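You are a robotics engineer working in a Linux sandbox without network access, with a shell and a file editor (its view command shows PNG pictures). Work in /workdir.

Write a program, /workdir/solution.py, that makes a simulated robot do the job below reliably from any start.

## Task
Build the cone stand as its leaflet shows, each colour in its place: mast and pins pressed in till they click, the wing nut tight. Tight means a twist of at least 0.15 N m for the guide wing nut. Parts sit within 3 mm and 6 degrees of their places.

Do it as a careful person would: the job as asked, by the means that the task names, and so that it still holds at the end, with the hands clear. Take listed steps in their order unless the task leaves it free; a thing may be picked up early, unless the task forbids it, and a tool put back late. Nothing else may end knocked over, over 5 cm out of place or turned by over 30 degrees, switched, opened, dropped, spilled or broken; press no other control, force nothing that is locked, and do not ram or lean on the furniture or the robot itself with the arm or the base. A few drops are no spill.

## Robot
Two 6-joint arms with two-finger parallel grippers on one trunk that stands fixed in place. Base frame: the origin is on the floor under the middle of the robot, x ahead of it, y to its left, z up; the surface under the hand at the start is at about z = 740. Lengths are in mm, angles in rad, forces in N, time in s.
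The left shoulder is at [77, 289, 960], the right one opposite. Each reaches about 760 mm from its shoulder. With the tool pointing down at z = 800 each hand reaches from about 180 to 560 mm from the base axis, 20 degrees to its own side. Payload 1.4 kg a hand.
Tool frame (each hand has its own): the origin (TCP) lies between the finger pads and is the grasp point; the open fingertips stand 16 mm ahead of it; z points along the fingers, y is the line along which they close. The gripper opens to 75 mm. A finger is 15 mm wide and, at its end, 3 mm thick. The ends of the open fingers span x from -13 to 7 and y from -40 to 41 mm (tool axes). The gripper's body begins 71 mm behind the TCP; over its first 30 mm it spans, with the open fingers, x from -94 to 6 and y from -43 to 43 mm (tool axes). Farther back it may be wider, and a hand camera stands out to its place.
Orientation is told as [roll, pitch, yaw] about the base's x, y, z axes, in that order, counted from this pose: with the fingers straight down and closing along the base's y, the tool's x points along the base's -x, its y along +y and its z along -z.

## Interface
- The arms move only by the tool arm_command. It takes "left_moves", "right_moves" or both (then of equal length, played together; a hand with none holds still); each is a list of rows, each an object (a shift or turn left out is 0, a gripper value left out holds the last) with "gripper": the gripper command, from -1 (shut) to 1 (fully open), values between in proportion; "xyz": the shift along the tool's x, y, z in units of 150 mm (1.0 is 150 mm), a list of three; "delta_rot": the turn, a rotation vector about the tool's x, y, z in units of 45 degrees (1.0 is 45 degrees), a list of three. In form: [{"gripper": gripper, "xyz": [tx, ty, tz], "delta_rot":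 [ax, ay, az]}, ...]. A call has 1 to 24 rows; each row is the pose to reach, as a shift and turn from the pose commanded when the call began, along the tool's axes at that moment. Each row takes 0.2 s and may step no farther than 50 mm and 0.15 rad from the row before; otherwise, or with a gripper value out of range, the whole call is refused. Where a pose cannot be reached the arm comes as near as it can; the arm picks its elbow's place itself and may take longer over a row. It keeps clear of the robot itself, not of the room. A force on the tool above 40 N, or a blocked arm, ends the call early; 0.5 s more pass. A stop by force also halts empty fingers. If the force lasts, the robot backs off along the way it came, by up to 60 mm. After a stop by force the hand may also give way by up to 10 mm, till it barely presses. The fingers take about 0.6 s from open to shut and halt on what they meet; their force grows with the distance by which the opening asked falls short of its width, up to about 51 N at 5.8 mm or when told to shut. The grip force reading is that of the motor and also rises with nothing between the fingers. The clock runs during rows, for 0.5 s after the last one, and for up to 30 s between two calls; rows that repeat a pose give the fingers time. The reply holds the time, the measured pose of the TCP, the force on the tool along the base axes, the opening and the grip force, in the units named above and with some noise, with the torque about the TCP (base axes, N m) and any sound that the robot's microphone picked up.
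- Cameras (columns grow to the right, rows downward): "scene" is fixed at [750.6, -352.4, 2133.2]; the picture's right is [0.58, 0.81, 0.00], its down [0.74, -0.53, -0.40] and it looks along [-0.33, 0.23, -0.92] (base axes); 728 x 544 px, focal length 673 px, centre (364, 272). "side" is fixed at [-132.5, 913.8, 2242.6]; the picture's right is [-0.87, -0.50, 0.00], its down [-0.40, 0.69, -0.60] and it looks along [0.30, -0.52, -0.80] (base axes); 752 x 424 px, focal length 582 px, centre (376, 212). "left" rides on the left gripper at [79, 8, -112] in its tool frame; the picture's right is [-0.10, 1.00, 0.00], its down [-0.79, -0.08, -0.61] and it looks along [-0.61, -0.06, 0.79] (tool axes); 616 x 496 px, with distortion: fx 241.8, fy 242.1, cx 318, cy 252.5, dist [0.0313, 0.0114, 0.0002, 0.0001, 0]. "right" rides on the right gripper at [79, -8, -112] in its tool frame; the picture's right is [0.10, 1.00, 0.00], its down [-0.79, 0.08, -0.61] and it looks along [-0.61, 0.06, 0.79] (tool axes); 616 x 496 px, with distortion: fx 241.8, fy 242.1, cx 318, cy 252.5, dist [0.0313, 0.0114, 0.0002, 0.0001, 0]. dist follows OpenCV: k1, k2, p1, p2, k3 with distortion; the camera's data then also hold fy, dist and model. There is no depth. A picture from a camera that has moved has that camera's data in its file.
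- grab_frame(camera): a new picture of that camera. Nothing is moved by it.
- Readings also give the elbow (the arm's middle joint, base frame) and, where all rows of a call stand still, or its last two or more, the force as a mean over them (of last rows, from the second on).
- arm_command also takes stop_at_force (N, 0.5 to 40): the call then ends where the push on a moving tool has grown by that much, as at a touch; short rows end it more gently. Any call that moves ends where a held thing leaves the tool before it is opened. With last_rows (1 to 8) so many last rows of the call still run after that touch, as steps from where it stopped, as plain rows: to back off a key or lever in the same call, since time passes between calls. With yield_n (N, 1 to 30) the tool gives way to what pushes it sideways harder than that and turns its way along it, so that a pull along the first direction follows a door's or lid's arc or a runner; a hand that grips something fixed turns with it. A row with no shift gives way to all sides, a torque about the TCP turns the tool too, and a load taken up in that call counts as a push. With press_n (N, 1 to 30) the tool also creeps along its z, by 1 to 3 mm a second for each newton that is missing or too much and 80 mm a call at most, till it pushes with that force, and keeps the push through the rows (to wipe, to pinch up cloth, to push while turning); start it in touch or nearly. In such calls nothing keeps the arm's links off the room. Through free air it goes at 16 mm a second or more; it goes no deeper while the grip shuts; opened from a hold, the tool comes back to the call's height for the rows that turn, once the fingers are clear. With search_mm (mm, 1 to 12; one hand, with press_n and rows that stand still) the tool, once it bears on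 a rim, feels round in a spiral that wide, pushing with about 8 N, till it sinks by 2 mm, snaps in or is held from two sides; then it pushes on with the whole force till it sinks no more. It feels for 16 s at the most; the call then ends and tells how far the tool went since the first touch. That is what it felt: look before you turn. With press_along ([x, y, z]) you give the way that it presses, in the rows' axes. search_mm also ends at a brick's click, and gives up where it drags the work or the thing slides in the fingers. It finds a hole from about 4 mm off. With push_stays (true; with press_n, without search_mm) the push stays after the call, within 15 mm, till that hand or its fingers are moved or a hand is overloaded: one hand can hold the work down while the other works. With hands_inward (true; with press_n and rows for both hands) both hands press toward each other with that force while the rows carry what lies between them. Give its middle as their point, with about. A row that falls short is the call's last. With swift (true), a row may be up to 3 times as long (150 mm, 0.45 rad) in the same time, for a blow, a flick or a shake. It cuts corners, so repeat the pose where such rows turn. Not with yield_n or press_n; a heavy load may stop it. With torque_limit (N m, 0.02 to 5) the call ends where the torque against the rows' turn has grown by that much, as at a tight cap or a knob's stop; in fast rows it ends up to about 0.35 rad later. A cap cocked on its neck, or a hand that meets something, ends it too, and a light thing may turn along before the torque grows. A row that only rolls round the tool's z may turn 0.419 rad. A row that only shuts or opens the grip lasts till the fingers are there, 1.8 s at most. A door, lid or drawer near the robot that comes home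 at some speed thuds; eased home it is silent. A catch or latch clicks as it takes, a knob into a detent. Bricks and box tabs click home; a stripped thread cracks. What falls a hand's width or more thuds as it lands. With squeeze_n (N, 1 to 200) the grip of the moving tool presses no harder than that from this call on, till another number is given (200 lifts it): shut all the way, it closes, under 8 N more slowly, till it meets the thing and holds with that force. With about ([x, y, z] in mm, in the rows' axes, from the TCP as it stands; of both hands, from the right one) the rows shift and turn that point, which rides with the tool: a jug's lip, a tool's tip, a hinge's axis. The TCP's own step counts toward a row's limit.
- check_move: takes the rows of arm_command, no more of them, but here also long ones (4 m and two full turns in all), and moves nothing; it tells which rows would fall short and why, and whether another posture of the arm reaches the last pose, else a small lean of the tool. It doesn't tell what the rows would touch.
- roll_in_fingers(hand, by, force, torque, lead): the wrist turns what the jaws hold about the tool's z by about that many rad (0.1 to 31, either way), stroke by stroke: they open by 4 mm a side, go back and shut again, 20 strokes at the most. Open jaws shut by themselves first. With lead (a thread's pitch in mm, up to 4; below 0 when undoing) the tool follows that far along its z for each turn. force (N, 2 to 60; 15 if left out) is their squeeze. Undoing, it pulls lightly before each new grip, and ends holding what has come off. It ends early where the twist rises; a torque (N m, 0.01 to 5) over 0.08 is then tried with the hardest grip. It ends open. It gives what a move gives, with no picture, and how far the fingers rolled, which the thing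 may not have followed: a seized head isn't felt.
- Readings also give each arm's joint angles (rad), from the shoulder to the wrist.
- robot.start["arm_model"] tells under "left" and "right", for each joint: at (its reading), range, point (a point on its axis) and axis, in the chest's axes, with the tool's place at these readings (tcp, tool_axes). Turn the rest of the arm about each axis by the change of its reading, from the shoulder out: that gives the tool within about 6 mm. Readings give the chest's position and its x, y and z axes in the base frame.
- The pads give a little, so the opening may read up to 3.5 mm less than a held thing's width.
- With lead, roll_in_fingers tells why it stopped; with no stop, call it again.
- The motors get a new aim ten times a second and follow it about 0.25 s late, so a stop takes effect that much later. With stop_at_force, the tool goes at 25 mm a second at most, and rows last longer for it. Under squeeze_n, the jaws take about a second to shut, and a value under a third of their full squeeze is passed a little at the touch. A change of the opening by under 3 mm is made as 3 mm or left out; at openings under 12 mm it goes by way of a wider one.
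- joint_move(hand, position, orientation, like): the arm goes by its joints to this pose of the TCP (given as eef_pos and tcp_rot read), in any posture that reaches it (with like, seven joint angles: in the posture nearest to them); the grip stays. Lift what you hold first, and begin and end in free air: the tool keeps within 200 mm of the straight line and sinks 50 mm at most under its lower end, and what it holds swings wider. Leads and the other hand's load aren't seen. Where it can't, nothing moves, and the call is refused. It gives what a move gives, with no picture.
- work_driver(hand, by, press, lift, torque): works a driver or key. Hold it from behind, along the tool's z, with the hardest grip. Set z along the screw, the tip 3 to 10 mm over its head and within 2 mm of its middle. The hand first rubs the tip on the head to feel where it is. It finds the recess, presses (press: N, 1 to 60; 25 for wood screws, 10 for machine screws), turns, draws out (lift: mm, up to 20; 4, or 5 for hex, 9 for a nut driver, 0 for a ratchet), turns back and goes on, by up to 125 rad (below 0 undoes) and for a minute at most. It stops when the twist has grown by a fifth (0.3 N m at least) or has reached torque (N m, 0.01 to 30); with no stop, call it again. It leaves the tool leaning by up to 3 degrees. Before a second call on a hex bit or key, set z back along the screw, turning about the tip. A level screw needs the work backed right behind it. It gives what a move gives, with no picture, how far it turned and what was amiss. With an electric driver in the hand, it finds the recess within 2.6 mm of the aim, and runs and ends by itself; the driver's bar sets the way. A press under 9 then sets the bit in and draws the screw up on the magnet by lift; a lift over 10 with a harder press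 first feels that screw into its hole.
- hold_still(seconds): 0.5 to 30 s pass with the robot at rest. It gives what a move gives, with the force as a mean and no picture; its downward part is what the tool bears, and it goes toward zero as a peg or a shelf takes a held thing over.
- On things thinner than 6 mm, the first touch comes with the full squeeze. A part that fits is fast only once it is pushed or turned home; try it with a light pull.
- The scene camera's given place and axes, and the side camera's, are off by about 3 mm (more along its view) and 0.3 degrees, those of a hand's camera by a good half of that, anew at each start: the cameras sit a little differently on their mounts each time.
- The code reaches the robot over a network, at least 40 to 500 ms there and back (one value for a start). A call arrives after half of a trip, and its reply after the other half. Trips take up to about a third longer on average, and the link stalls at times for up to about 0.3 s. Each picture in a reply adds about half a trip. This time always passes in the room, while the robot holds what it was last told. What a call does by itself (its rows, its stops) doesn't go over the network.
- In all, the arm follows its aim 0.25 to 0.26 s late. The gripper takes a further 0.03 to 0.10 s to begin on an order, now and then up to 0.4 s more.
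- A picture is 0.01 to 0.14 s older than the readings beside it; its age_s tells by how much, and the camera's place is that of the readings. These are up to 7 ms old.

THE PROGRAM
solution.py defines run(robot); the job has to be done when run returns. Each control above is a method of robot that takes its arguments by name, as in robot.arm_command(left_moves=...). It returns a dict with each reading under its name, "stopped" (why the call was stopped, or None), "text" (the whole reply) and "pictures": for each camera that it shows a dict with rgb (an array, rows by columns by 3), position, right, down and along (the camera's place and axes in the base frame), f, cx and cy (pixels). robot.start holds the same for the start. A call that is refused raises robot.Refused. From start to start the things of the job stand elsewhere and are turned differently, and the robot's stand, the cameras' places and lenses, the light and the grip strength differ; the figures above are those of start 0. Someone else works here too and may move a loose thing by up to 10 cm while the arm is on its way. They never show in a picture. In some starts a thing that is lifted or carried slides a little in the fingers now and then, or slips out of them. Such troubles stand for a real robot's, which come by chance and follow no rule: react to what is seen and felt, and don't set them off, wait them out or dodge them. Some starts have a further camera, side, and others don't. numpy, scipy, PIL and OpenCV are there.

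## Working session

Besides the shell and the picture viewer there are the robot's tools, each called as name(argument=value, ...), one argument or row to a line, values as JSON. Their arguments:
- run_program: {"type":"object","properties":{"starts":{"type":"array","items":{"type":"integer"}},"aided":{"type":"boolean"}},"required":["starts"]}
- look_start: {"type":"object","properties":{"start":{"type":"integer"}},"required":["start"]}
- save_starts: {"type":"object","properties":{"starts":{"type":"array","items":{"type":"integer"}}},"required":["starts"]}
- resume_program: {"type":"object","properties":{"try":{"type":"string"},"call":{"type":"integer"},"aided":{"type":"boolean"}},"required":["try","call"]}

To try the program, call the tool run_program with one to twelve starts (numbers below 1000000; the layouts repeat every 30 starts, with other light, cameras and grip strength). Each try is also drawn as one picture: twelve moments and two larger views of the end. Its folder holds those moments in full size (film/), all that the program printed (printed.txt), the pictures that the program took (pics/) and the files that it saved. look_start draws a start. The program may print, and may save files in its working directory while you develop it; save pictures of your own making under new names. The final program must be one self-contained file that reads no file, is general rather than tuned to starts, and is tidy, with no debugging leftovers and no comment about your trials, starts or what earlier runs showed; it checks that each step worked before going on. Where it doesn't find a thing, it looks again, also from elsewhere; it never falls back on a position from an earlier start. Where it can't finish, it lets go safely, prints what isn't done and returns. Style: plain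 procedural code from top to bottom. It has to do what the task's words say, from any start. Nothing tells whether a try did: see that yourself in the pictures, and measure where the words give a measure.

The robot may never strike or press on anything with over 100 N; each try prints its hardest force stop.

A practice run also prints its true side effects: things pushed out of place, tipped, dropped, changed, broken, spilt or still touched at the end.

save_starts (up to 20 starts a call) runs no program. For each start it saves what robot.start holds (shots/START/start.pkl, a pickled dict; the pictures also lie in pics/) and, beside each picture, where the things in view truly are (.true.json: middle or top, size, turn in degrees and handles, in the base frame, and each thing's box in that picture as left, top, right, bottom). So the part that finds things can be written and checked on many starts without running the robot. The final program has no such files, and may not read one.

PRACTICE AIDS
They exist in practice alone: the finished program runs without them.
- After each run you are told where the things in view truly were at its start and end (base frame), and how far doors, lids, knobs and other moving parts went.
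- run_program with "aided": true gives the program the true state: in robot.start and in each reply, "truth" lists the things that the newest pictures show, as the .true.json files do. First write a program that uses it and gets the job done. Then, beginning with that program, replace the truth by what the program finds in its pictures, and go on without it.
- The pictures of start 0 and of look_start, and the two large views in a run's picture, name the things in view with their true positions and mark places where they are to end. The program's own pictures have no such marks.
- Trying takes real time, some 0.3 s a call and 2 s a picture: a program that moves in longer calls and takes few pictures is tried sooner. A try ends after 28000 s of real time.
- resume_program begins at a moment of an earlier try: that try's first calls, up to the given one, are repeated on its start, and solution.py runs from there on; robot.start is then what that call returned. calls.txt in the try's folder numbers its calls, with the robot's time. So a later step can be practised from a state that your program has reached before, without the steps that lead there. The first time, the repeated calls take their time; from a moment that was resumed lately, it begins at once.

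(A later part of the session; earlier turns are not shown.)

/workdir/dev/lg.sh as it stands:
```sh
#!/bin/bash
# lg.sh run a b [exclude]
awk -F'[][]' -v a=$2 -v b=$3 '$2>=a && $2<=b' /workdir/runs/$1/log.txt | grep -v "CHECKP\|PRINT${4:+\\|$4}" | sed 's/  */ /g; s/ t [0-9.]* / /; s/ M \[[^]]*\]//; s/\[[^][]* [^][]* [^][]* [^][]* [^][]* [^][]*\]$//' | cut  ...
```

View /tmp/s.png

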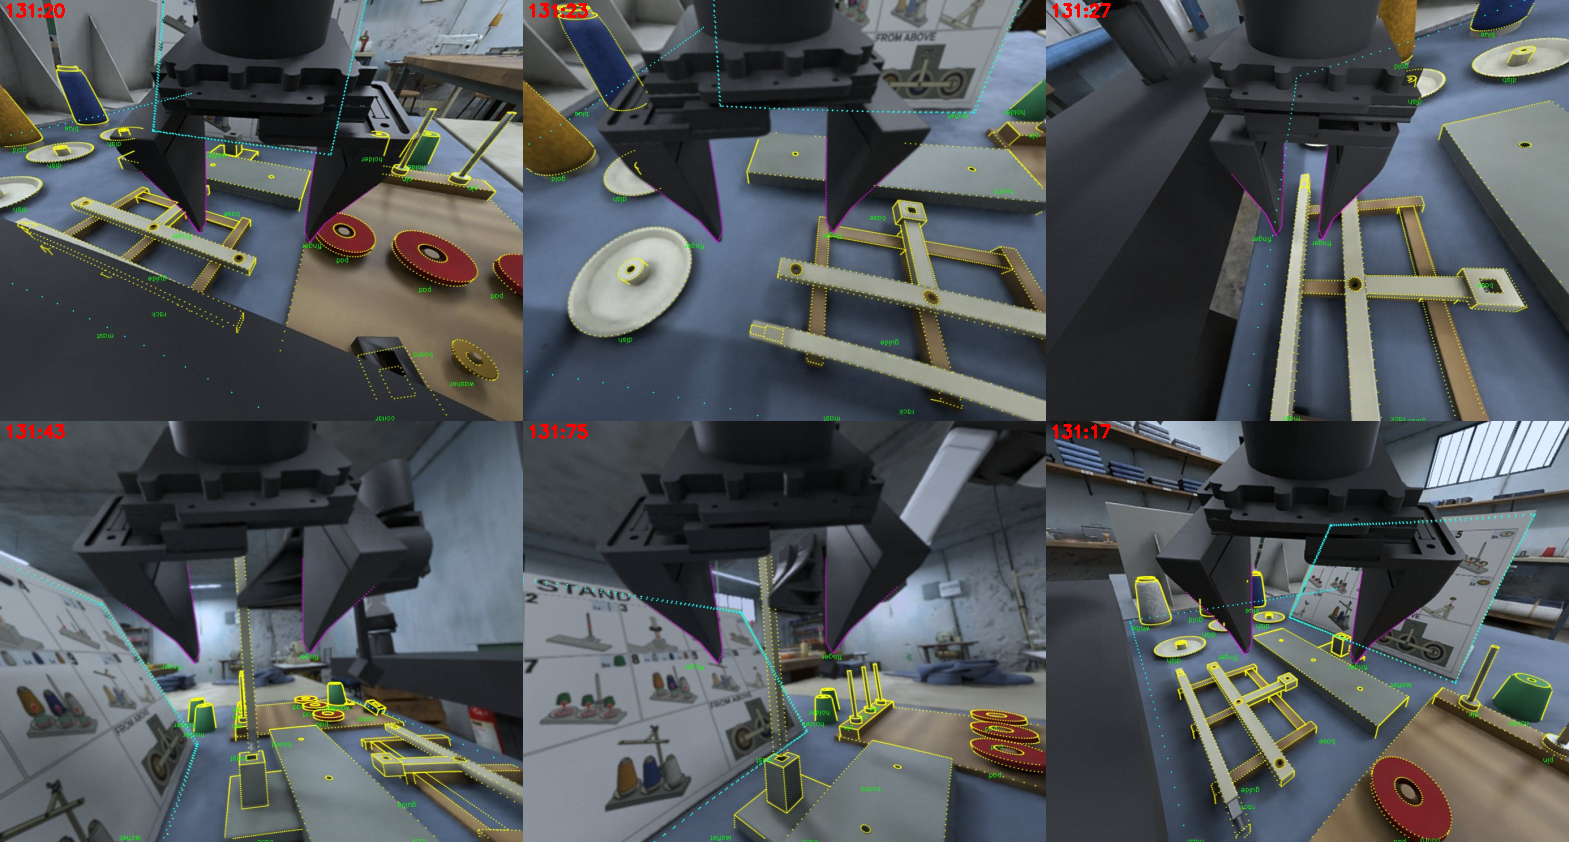

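```bash
cd /workdir; sed -n '/^def hidden_by/,/^def tints/p;/^def outline/,/^def climb/p' src/c_vision.py; grep -n -B1 -A3 "mast" src/b_shapes.py | cut -c1-190; grep -h ENDS runs/04[57]*/log.txt runs/039*/log.txt | cut -c1-40 | tr '\n' ';'
```

```text
def hidden_by(thing, eyes, points, shrink):
    """Which lines of sight pass through the thing."""
    T = inverse(pose(thing))
    eyes, rays = apply(T, eyes + 0 * points), (points - eyes) @ T[:3, :3].T
    shape = thing.model
    nearest = np.clip(np.sum(rays * (shape.middle - eyes), 1) / np.sum(rays * rays, 1), 0, 1)
    close = np.linalg.norm(eyes + rays * nearest[:, None] - shape.middle, axis=1) < shape.radius
    toward = rays[close] @ shape.planes[:, :3].T
    meets = (shape.planes[:, 3] - shrink - eyes[close] @ shape.planes[:, :3].T) / np.where(abs(toward) < 1e-9, 1e-9, toward)
    enters = np.maximum.reduceat(np.where(toward < 0, meets, 0), shape.firsts, 1)
    leaves = np.minimum.reduceat(np.where(toward > -1e-9, meets, 1), shape.firsts, 1)
    close[close] = (np.maximum(enters, 0) < np.minimum(leaves, 1)).any(1)
    return close


def robot_balls(arm):
    frames = true_links(arm, true_joints(arm, arm.q))
    balls = hand_balls(arm.hand, arm.opening)
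    centres, radii = arm_balls(frames)
    return np.vstack([apply(pose(arm.tool), balls[:, :3]), centres]), np.r_[balls[:, 3], radii]


def robot_depth(picture):
    """For each pixel, the depth from which on the robot hides things. The border counts as hidden."""
    depth = np.full(picture.rgb.shape[:2], np.inf, np.float32)
    centres, radii = (np.concatenate(part) for part in zip(*map(robot_balls, world.arms.values())))
    centres = apply(inverse(picture.pose), centres)
    for i in np.argsort(-centres[:, Z]):
        x, y, z = centres[i]
        if z > radii[i] + 12 and np.hypot(x, y) < 1.7 * z + radii[i]:
            size = (radii[i] + 1.0) * picture.lens.f[0] * np.linalg.norm(centres[i]) / z ** 2 + 1
            cv2.circle(depth, [int(v) for v in project(picture, centres[i]).round()], int(size + 0.5), z - radii[i], -1)
    depth[:4], depth[-4:], depth[:, :4], depth[:, -4:] = 0, 0, 0, 0
    return depth


def tints(rgb):
def outline(shape, eye, stride=1):
    """Edge samples (point, step) for one or many places of the eye, and which of them face it."""
    edges = shape.edges[::stride]
    sight = unit(eye[..., None, :] - edges[:, :3])
    samples = [np.broadcast_to(edges[:, :6] * (1, 1, 1, stride, stride, stride), eye.shape[:-1] + (len(edges), 6))]
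    facing = [np.maximum(np.sum(sight * edges[:, 6:9], -1), np.sum(sight * edges[:, 9:], -1)) > 0.12]
    for z0, r0, z1, r1 in shape.cones:
        count = int(np.clip((z1 - z0) / 1.5 / stride, 2, 40))
        u = (np.arange(count) + 0.5) / count
        cosine = (r0 + (r1 - r0) * (eye[..., Z] - z0) / (z1 - z0)) / np.maximum(np.hypot(eye[..., X], eye[..., Y]), 1e-6)
        for side in (1, -1):
            angle = np.arctan2(eye[..., Y], eye[..., X]) + side * np.arccos(np.clip(cosine, -1, 1))
            out = np.stack([np.cos(angle), np.sin(angle), 0 * angle], -1)[..., None, :]
            foot, rise = r0 * out + (0, 0, z0), (r1 - r0) * out + (0, 0, z1 - z0)
            samples.append(np.concatenate([foot + u[:, None] * rise, rise / count + 0 * u[:, None]], -1))
            facing.append(np.repeat((abs(cosine) < 0.98)[..., None], count, -1))
    return np.concatenate(samples, -2), np.concatenate(facing, -1)


def in_lots(function, poses):
    """Keeps the arrays small."""
    return np.concatenate([function(lot) for lot in np.array_split(poses, 1 + len(poses) // 300)])


def colour_match(picture, shape, poses, blur=0, most=60):
    """For each pose, from -1 to 1, whether the shape's faces have their colours. Chrome that mirrors the floor looks like it."""
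    views = inverse(picture.pose) @ poses
    eyes = inverse(views)[:, None, :3, 3]
    total, weight = 0, 1e-6
    for colour, spots in shape.paint.items():
        spots = spots[::1 + len(spots) // most]
        sight = unit(eyes - spots[:, :3])
        facing = np.sum(sight * spots[:, 3:], -1)
        rising = np.sum((2 * facing[..., None] * spots[:, 3:] - sight) * poses[:, None, Z, :3], -1)
        facing = np.clip(facing, 0, 0.6) * (np.clip(0.5 + 3 * rising, -0.3, 1) if colour == 'chrome' else 1)
        points = apply(views, spots[:, :3])
        pixels = project(picture, points)
        counts = facing * in_sight(picture, points, pixels) * ~read_at(picture.taken, pixels)
        total = total + np.sum(counts * (2 * read_at(likeness(picture, colour, blur), pixels) - 1), 1)
        weight = weight + abs(facing).sum(1)
    return total / weight


def edge_match(picture, shape, poses, blur=0):
    """For each pose, up to 1, whether the shape's edges are there."""
    views = inverse(picture.pose) @ poses
    samples, facing = outline(shape, inverse(views)[:, :3, 3], 1 + len(shape.edges) // 160)
    points = apply(views, samples[..., :3])
    pixels = project(picture, points)
    along = project(picture, apply(views, samples[..., :3] + samples[..., 3:])) - pixels
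    length = np.linalg.norm(along, axis=-1) + 1e-6
    edge = read_at(grain(picture, blur), pixels)
    agrees = (edge[..., 0] * (along[..., 1] ** 2 - along[..., 0] ** 2) - 2 * edge[..., 1] * along[..., 0] * along[..., 1])
    weight = facing * np.sqrt(length)
    counts = weight * in_sight(picture, points, pixels) * ~read_at(picture.taken, pixels)
    return np.sum(counts * np.clip(agrees / length ** 2, -0.3, 1), 1) / (weight.sum(1) + 1e-6)


def mark_taken(picture, things):
    """Marks the pixels that these things account for. A deck stays free but for its edges."""
    taken = np.zeros(picture.depth.shape, np.uint8)
    for thing in things:
        view = inverse(picture.pose) @ pose(thing)
        if thing.model.deck:
            samples, facing = outline(thing.model, inverse(view)[:3, 3])
            ends = apply(view, samples[facing, None, :3] + samples[facing, None, 3:] * np.array([[-0.5], [0.5]]))
            cv2.polylines(taken, project(picture, ends[ends[:, 0, Z] > 20]).round().astype(np.int32), False, 1, 2)
        for _, corners in thing.model.solids[bool(thing.model.deck):]:
            points = apply(view, corners + 8 * (thing.kind in ROUGH) * np.sign(corners - corners.mean(0)))
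            if points[:, Z].min() > 20:
                hull = cv2.convexHull(project(picture, points).round().astype(np.int32))
                cv2.fillConvexPoly(taken, hull, 1)
                cv2.polylines(taken, [hull], True, 1, 2)
    picture.taken = taken > 0


def blur_for(picture, place, spread):
    """The blur that suits a search with this spread in mm."""
    pixels = spread * picture.lens.f[0] / np.linalg.norm(place - picture.pose[:3, 3])
    return (0, 1, 2, 4, 8)[np.searchsorted((1.2, 2.5, 5, 10), pixels)]


def match(pictures, shape, poses, spread=0.0):
    scores = 0
    for picture in pictures:
        blur = blur_for(picture, poses[0, :3, 3], spread)
        scores += in_lots(lambda lot: 0.5 * colour_match(picture, shape, lot, blur // 2) + edge_match(picture, shape, lot, blur), poses)
    return scores / len(pictures)


def climb(score, spread, rounds=6, count=120):
141-def bands(colour, heights):
142:    """Spots of paint round the mast, which tell where it ends."""
143-    return piece(paint=[(colour, np.vstack([np.c_[5 * round_about(4) + (0, 0, z), round_about(4)] for z in heights]))])
144-
145-
146:def mast_parts(*shafts):
147-    """Each shaft is a stretch of the wooden part, with its hidden sides."""
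148-    return (*[box((-4.95, 4.95), (-4.95, 4.95), z, 'cream', hidden) for z, hidden in shafts],
149-            box((-3.4, 3.4), (-3.4, 3.4), (MAST_LENGTH, TENON_TOP), 'steel', hidden=(0,)),
--
191-                  *[moved(shift(0, y), round_hole(3.1, 20)) for y in PIN_PLACES], deck=(40, 145, 20)),
192:    'mast': model(*mast_parts(((0, MAST_LENGTH), ())), rests=(LYING,), repeats=4),
193:    'mast ends': model(*mast_parts(((0, 18), (2,)), ((MAST_LENGTH - 8, MAST_LENGTH), (0,)))),
194-    'collar': model(box((-13, 13), (-13, 13), (0, 14), 'black'), square_hole(5.5, 14), square_hole(5.5, 0, -1),
195-                    rests=(UPRIGHT, LYING), layings=[[UPRIGHT], [LYING]], repeats=4),
196-    'pin': model(cone(0, 9, 8, 9, 'steel', bore=3), cone(8, 2.9, PIN_TOP - 1, 2.9, 'steel', rims=(1,)),
[27] ENDS 0.23@21 0.43@-21;[32] ENDS 0.39@0 0.21@0;[26] ENDS 0.20@12 0.37@-12;[32] ENDS 0.30@0 0.17@56;[26] ENDS 0.20@20 0.42@-19;[32] ENDS 0.36@0 0.17@0;[28] ENDS 0.43@0 0.29@70;[26] ENDS 0.34@0 0.22@-1;[26] ENDS 0.32@36 0.33@-37;[30] ENDS 0.37@-1 0.28@1;[26] ENDS 0.20@-25 0.33@-21;[31] ENDS 0.36@0 0.21@0;[26] ENDS 0.44@1 0.29@-39;[23] ENDS 0.15@0 0.14@-21;[26] ENDS 0.32@0 0.13@0;[29] ENDS 0.31@1 0.13@0;[25] ENDS 0.20@-68 0.17@-19;[31] ENDS 0.25@-70 0.16@70;[36] ENDS 0.22@45 0.07@-24;[62] ENDS 0.14@-62 0.14@-51;[70] ENDS 0.17@-65 0.11@69;[75] ENDS 0.16@43 0.09@55;[96] ENDS 0.27@-38 0.24@-62;[105] ENDS 0.16@-70 0.12@68;[110] ENDS 0.18@0 0.11@61;[141] ENDS 0.10@1 0.06@-19;[159] ENDS 0.19@-70 0.18@-36;[165] ENDS 0.33@-33 0.22@33;[170] ENDS 0.16@-36 0.15@-40;[200] ENDS 0.25@1 0.12@-40;[231] ENDS 0.24@1 0.14@-37;[250] ENDS 0.28@-70 0.18@59;[258] ENDS 0.39@-29 0.28@26;[263] ENDS 0.37@-15 0.23@-4;[31] ENDS 0.63@0 0.32@0;[27] ENDS 0.35@21 0.16@-21;[35] ENDS 0.34@0 0.14@0;[24] ENDS 0.33@0 0.13@0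;[29] ENDS 0.51@0 0.31@0;[27] ENDS 0.31@-1 0.15@-63;[31] ENDS 0.40@0 0.21@-68;[25] ENDS 0.31@46 0.13@-67;[31] ENDS 0.34@0 0.19@0;[26] ENDS 0.41@0 0.22@0;[24] ENDS 0.31@20 0.43@-20;[29] ENDS 0.35@0 0.19@0;[28] ENDS 0.51@0 0.24@0;[26] ENDS 0.20@57 0.29@-63;[32] ENDS 0.31@42 0.26@68;[39] ENDS 0.41@0 0.25@0;[25] ENDS 0.20@22 0.42@-21;[31] ENDS 0.33@0 0.16@0;[25] ENDS 0.40@16 0.27@-34;[29] ENDS 0.35@1 0.40@-10;[33] ENDS 0.38@10 0.44@-10;[273] ENDS 0.26@4 0.11@-21;[316] ENDS 0.14@15 0.26@-32;[320] ENDS 0.27@0 0.14@1;[26] ENDS 0.45@0 0.22@0;
```

```bash
cd /workdir; W=150 dev/lg.sh 047_start145 4 110 " off \| [lr] [0-9]" | cut -c1-140 | tail -n +16 | head -70
```

```text
[5] fit scene whit:0.83/133
[5] fit scene coll:0.87/47
[8] fit left mast:0.42/62 guid:0.04/7
[10] fit left 
[12] fit left guid:0.37/343
[15] fit right mast:0.43/47 guid:0.53/53 coll:0.41/54
[17] fit right 
[19] fit right guid:0.48/281 pin:0.12/20
[19] STEP mast
[20] fit scene 
[22] fit right mast:0.42/78 hold:0.36/60 pin:0.35/25
[25] fit left mast:0.52/116
[25] ENDS 0.20@-68 0.17@-19
[28] fit right mast:0.25/131 guid:0.37/178 dish:0.37/65
[31] fit left mast:0.42/118 blue:0.51/103
[31] ENDS 0.25@-70 0.16@70
[34] fit right mast:0.12/106 guid:0.38/108 dish:0.00/10
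[36] fit right mast:0.03/75 guid:0.04/227
[36] ENDS 0.22@45 0.07@-24
[36] PLAN mast ('right', 24, '1.7', '[326.5 -97.1 756.6] [-179.9 0.1 -86. ]')
[38] fit right mast:0.36/118 guid:0.42/151
[38] moved [-0.1 1. 0. ] [-0. -0. -0.6] 
[38] home mast 0.32 gain 0.09 
[38] fit right mast:0.41/118
[40] TROUBLE the mast is not where it was 
[41] fit scene 
[41] HUNT mast
[44] fit scene 
[47] fit right 
[47] fit right mast:0.44/133
[53] fit left base:0.90/135 boar:0.87/202 rack:0.63/396 guid:0.60/341 hold:0.88/76 hold:0.81/43 dish:0.91/16 coll:0.85/17 pin:0.88/89 pin:0.
[53] home mast 0.48 gain 0.10 
[53] fit left mast:0.61/156
[58] fit right mast:0.02/51 guid:0.42/200
[62] fit left mast:0.46/139 blue:0.46/18
[62] ENDS 0.14@-62 0.14@-51
[66] fit right mast:0.11/49 guid:0.38/64
[70] fit left mast:0.44/146 guid:0.51/18
[70] ENDS 0.17@-65 0.11@69
[73] fit right mast:0.06/107 guid:0.45/345
[75] fit right mast:0.00/54 guid:0.42/372 dish:0.00/14
[75] ENDS 0.16@43 0.09@55
[75] PLAN mast ('right', 24, '1.9', '[326.4 -98.4 760.2] [174.9 -0.9 -86.1]')
[77] fit right mast:0.10/141 guid:0.48/156
[77] moved [ 0.1 -0.1 -0. ] [-0. 0. 0.] 
[77] home mast 0.28 gain 0.10 
[77] fit right mast:0.34/166
[79] TROUBLE the mast is not where it was 
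[80] fit scene guid:0.55/203
[80] HUNT mast
[83] fit scene 
[86] fit right 
[86] fit right mast:0.42/132
[89] fit right base:0.85/292 boar:0.89/101 rack:0.79/378 guid:0.30/188 hold:0.90/30 hold:0.84/71 dish:0.83/103 dish:0.88/83 dish:0.83/49 blu
[89] home mast 0.64 gain 0.28 
[89] fit right mast:0.56/142
[91] fit right mast:0.34/119
[96] fit left mast:0.56/119 guid:0.54/352 pad:0.41/56 pad:0.43/20
[96] ENDS 0.27@-38 0.24@-62
[101] fit right mast:0.03/42 guid:0.47/81
[105] fit left mast:0.45/93
[105] ENDS 0.16@-70 0.12@68
[108] fit right mast:0.25/96 guid:0.47/355
[110] fit right mast:0.34/53 guid:0.38/359 dish:0.54/19 whit:0.54/14
[110] ENDS 0.18@0 0.11@61
[110] PLAN mast ('right', 35, '3.4', '[ 324.6 -111.9 760.6] [-155.5 -9.7 -92.4]')
```

```bash
cd /workdir; wc -l src/*.py; ls runs | tail -15
```

```text
   163 src/a_geometry.py
   256 src/b_shapes.py
   733 src/c_vision.py
   304 src/d_motion.py
   247 src/e_survey.py
   223 src/f_grasp.py
   511 src/g_job.py
   215 src/h_nut.py
    48 src/i_run.py
  2700 total
045_start119
046_start1
046_start31
047_start121
047_start123
047_start124
047_start126
047_start128
047_start130
047_start131
047_start134
047_start142
047_start145
047_start147
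047_start149
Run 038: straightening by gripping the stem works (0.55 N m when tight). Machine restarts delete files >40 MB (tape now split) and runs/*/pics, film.
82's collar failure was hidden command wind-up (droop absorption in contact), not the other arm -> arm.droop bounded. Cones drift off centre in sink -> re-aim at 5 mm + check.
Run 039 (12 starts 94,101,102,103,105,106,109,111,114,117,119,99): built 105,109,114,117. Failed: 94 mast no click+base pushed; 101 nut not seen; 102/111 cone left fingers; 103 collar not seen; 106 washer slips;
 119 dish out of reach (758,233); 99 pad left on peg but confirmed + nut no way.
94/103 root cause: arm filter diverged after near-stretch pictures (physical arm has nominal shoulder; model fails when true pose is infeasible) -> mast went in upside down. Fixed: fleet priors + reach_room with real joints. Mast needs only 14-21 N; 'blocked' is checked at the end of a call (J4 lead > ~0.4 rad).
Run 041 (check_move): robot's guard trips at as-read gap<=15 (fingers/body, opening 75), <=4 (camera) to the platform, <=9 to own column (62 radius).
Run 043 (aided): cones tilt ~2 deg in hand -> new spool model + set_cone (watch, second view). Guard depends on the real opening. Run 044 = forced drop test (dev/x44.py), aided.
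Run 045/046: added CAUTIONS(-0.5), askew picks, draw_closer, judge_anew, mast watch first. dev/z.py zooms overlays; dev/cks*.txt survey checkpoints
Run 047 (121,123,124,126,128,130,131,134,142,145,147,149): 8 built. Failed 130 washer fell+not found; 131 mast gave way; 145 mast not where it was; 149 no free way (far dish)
```

```bash
cd /workdir; cat src/e_survey.py
```

```text
# ---------------------------------------------------------------- finding everything

FAN = np.arange(-12, 13, 3) * DEG
ENOUGH = {'table': -1, 'leaflet': -1, 'rack': 0.25, 'nut': 0.35, 'dish': 0.6, 'white': 0.55, 'base': 0.65}
LOOSE = ('holder',) * 3 + ('dish',) * 3 + CONE_COLOURS + ('collar',)


def middle_of(thing):
    return apply(pose(thing), thing.model.middle[None])[0]


def level_axes(thing):
    """The base's axes at the thing's middle, counted in the thing's frame."""
    return inverse(pose(thing)) @ shift(*middle_of(thing))


def find(thing, pictures, centre, radius, well=0.4, **options):
    """Searches for the thing and, if it is seen well enough, takes its pose into the filter."""
    thing.local = None
    guesses = search(thing, pictures, np.array(centre, float), radius, **options)
    guesses = [guess for guess in guesses if guess[0] > max(ENOUGH.get(thing.kind, 0.5), guesses[0][0] - 0.1)]

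    def quality(guess):
        put_seen(thing, *guess[1:], pictures[-1].camera)
        return fit(pictures[-1:], [thing], trial=True).get(thing, (0.5, 0))[0]

    rated = [(guess, quality(guess)) for guess in guesses]
    rated = [(guess[0] + 0.5 * fits, guess) for guess, fits in rated if fits > well or thing.model.deck]
    thing.local, thing.misses = None, 0
    if rated:
        put_seen(thing, *max(rated, key=lambda entry: entry[0])[1][1:], pictures[-1].camera)
        fit(pictures[-1:], [thing])
    return bool(rated)


def find_missing(pictures):
    """Searches the pictures for everything whose place is not known."""
    middle = pose(world.base)[:3, 3]
    for thing in world.things:
        if thing.local is None and thing.kind in ('board', 'rack'):
            find(thing, pictures, middle + ((-60, -290, 0) if thing.kind == 'board' else (-160, 0, 0)), 100, yaws=FAN)
            if thing.local is not None and thing.kind == 'board':
                stock_board(thing)
        elif thing.local is None and thing.kind in LOOSE + ('mast', 'guide'):
            find(thing, pictures, middle + (60, -20, 0), (330, 480), rests=thing.model.rests[:1])


def put_on_perch(thing):
    """Takes the thing to be on the peg, or in the seat, where it was left."""
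    put(thing, thing.perch.local, doubt((1.2, 1.2, 0.5), 0.7), thing.perch.parent)
    attach(thing, None)


def stock_board(board):
    """Pins, pads and washer have their places on the board."""
    for kind, x, spread, z in (('pin', 135, 68, 22), ('pad', -30, 72, 17), ('washer', -110, 0, 17)):
        for y in {-spread, 0, spread}:
            thing = add_thing(kind)
            thing.perch = Record(parent=board, local=shift(x, y, z))
            put_on_perch(thing)


def first_look():
    """Finds what a picture from above shows."""
    world.base = add_thing('base')
    for _ in range(4):
        pictures = photograph('scene')
        if find(world.base, pictures, (500, 0), (170, 230), yaws=FAN):
            break
    else:
        raise Trouble('the base is not to be seen')
    middle = pose(world.base)[:3, 3]
    table = add_thing('table')
    find(table, pictures, middle + (165, -215, 0), 48, yaws=[0.0])
    add_thing('neighbours', np.eye(4), parent=table)
    find(add_thing('leaflet'), pictures, middle + (250, 0, 0), (70, 90), yaws=FAN)
    for kind in ('board', 'rack', 'mast', 'guide', 'nut') + LOOSE:
        add_thing(kind)
    find_missing(pictures)


def relocate(thing):
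    """Moves a large thing, with what stands on it, to where a picture from above shows it clearly better."""
    scene, now = photograph('scene'), pose(thing)
    yaws = np.arctan2(now[Y, X], now[X, X]) + 2 * FAN if thing.model.deck else None
    guesses = search(thing, scene, middle_of(thing), 110, thing.model.rests[:1], yaws)
    thing.misses *= not thing.model.deck
    log('RELOCATE', thing.kind, guesses and guesses[0][0], match(scene, thing.model, now[None]))
    if guesses and guesses[0][0] > max(match(scene, thing.model, now[None])[0] + 0.1, 0 if thing.model.deck else 0.55):
        put_seen(thing, *guesses[0][1:], scene[0].camera)
        fit(scene, [thing])
        for other in known():
            if other.perch and other.perch.parent is thing:
                put_on_perch(other)


def review(pictures):
    """Fits the pictures, and counts how often in a row a thing has not shown where it should. Returns what was seen."""
    verdicts = fit(pictures)
    for thing, (quality, amount) in verdicts.items():
        if amount < 15 or thing.kind == 'finger' or thing.parent is not None:
            continue
        thing.misses = (thing.misses + (quality < 0.4)) * (quality < 0.55)
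        if quality < 0.55:
            loosen(thing, doubt((1, 1, 0), (0, 0, 50 / thing.model.radius)), level_axes(thing))
        if thing.misses > 1 if thing.model.deck else thing.kind in CONE_COLOURS and not thing.built and quality < 0.3:
            relocate(thing)
    return {thing for thing, (quality, amount) in verdicts.items() if quality > 0.45 and amount > 8}


def look_from_near(point, distance, unlike=(), steep=1.0):
    """Like look_at, with the nearer hand or else with the other one."""
    for hand in sorted(SIDE, key=lambda hand: -SIDE[hand] * point[Y]):
        make_way(world.arms[hand])
        picture = look_at(world.arms[hand], point, distance, unlike, steep)
        if picture:
            return picture
    return None


def good_distance(thing):
    return np.clip(95 + 2 * thing.model.radius, 135, 270)


def look_closely(thing, unlike=()):
    """Fits the thing's pose to a close picture from aslant. Returns that picture, and whether the thing shows well in it."""
    picture = look_from_near(middle_of(thing), good_distance(thing), unlike, steep=0.8)
    if not picture:
        return None, False
    fit([picture], [other for other in known() if other is not thing])
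    home_in(thing, [picture], doubt(1.2, min(8, 200 / thing.model.radius)), shift(*thing.model.middle))
    quality, amount = fit([picture], [thing]).get(thing, (0, 0))
    return picture, quality > 0.6 and amount > 50 if thing.kind == 'nut' else quality > 0.5 and amount > 35


def examine(thing, point, radius):
    """Searches for a small thing from close above. A second picture, from the side, confirms it and tells how it leans."""
    thing.local = None
    picture = look_from_near(point, max(good_distance(thing) + 15, 2.2 * radius), steep=0.85 if thing.model.middle[Z] > 20 else 1)
    if picture:
        review([picture])
    for well in (0.4, 0.62):
        if not (picture and find(thing, [picture], point, radius, well, seeds=10)):
            break
        loosen(thing, doubt(0.5, min(5, 120 / thing.model.radius)), shift(*thing.model.middle))
        point, radius = middle_of(thing), 30
        picture, there = look_closely(thing, [picture.direction])
        if there:
            return True
    thing.local = None
    return False


def hunt(thing, everywhere):
    """Finds a lost thing: on its perch, at the likeliest spots in a picture from above, or else by going over the table."""
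    log('HUNT', thing.kind)
    if thing.local is not None:
        thing.last_seen = middle_of(thing)
    thing.misses = 0
    if thing.perch:
        put_on_perch(thing)
        picture, there = look_closely(thing)
        if there and look_closely(thing, [picture.direction])[1]:
            return True
    thing.local = None
    for arm in world.arms.values():
        fold(arm, PARKED[0])
    scene = photograph('scene')
    review(scene)
    middle = pose(world.base)[:3, 3]
    centre, radius = (middle + (0, -260, 0), (330, 260)) if thing.last_seen is None else (thing.last_seen, 160)
    area = (middle + (60, -20, 0), (330, 480)) if everywhere and thing.kind != 'nut' else (centre, radius)
    if thing.kind in LOOSE and find(thing, scene, *area, seeds=12) and look_closely(thing)[1]:
        return True
    thing.local, spots = None, []
    for _, T, _ in search(thing, scene, *area, rests=thing.model.rests[:2], seeds=25):
        spot = apply(T, thing.model.middle[None])[0]
        if len(spots) < 3 and all(np.linalg.norm(spot - other) > 60 for other in spots):
            spots.append(spot)
    sweep = apply(pose(*known('table')), np.array([(x, -y, 0) for x in range(70, 521, 150) for y in range(62, 813, 150)]))
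    sweep = sweep[np.argsort(np.linalg.norm(sweep - centre, axis=1))][:None if everywhere else 1]
    found = any(examine(thing, *where) for where in [(spot, 35) for spot in spots] + [(spot, 90) for spot in sweep])
    thing.perch = None if found else thing.perch
    return found


def match_ends(mast, pictures):
    """The mast's sides tell neither where it ends nor which way it points, so its ends are matched. Returns the change."""
    changes = np.vstack([way @ shift(z=np.arange(-70, 71)) for way in (UPRIGHT, shift(z=MAST_LENGTH) @ UPSIDE_DOWN)])
    for picture in pictures:
        mark_taken(picture, ())
    scores = match(pictures, MODELS['mast ends'], pose(mast) @ changes)
    log('ENDS', *['%.2f@%d' % (s.max(), s.argmax() - 70) for s in scores.reshape(2, -1)])
    attach(mast, None, changes[scores.argmax()])
    loosen(mast, doubt((0, 0, 1), 0))
    return changes[scores.argmax()]


def check_mast(mast):
    """Looks at both ends of the mast from close by, till they are where they are thought to be."""
    for _ in range(3):
        pictures = []
        for end in apply(pose(mast), np.outer((-8, MAST_LENGTH + 8), (0, 0, 1))):
            picture = look_from_near(end, 160)
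            if picture:
                review([picture])
                pictures.append(picture)
        if not pictures or abs(match_ends(mast, pictures)[Z, 3]) < 5:
            return


def take_stock(kind):
    """Finds again whatever is no longer where it was. Returns the parts of this kind that are at hand."""
    review(photograph('scene'))
    for thing in world.things:
        if thing.misses > 1 and not thing.built and not thing.caught:
            hunt(thing, everywhere=False)
    parts = [thing for thing in world.things if thing.kind == kind and not thing.built]
    if all(part.local is None for part in parts) and not any(hunt(part, everywhere=True) for part in parts[:1]):
        raise Trouble(f'no {kind} is to be seen')
    if kind == 'mast' and not parts[0].perch:
        check_mast(parts[0])
    return [part for part in parts if part.caught] or [part for part in parts if part.local is not None]


def survey():
    """Folds the arms away, finds the things from above and lets each hand's camera learn its arm's errors."""
    for arm in world.arms.values():
        start = true_joints(arm, arm.q)
        folded = np.r_[start[0], PARKED[1:]]
        play(arm, np.vstack([between(arm, start, folded, 36, 0.11), between(arm, folded, PARKED, 36, 0.11)]))
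    first_look()
    middle = pose(world.base)[:3, 3]
    for hand, arm in world.arms.items():
        make_way(arm)
        directions = []
        for offset, distance in (((-20, 130, 0), 360), ((60, 240, 0), 280), ((-120, 100, 0), 260)):
            picture = look_at(arm, middle + np.array(offset) * (1, SIDE[hand], 1), distance, directions)
            if picture:
                directions.append(picture.direction)
                review([picture])
                find_missing([picture])
    for thing in world.things:
        if thing.local is None and thing.kind in LOOSE + ('mast', 'guide'):
            thing.misses = 2
```

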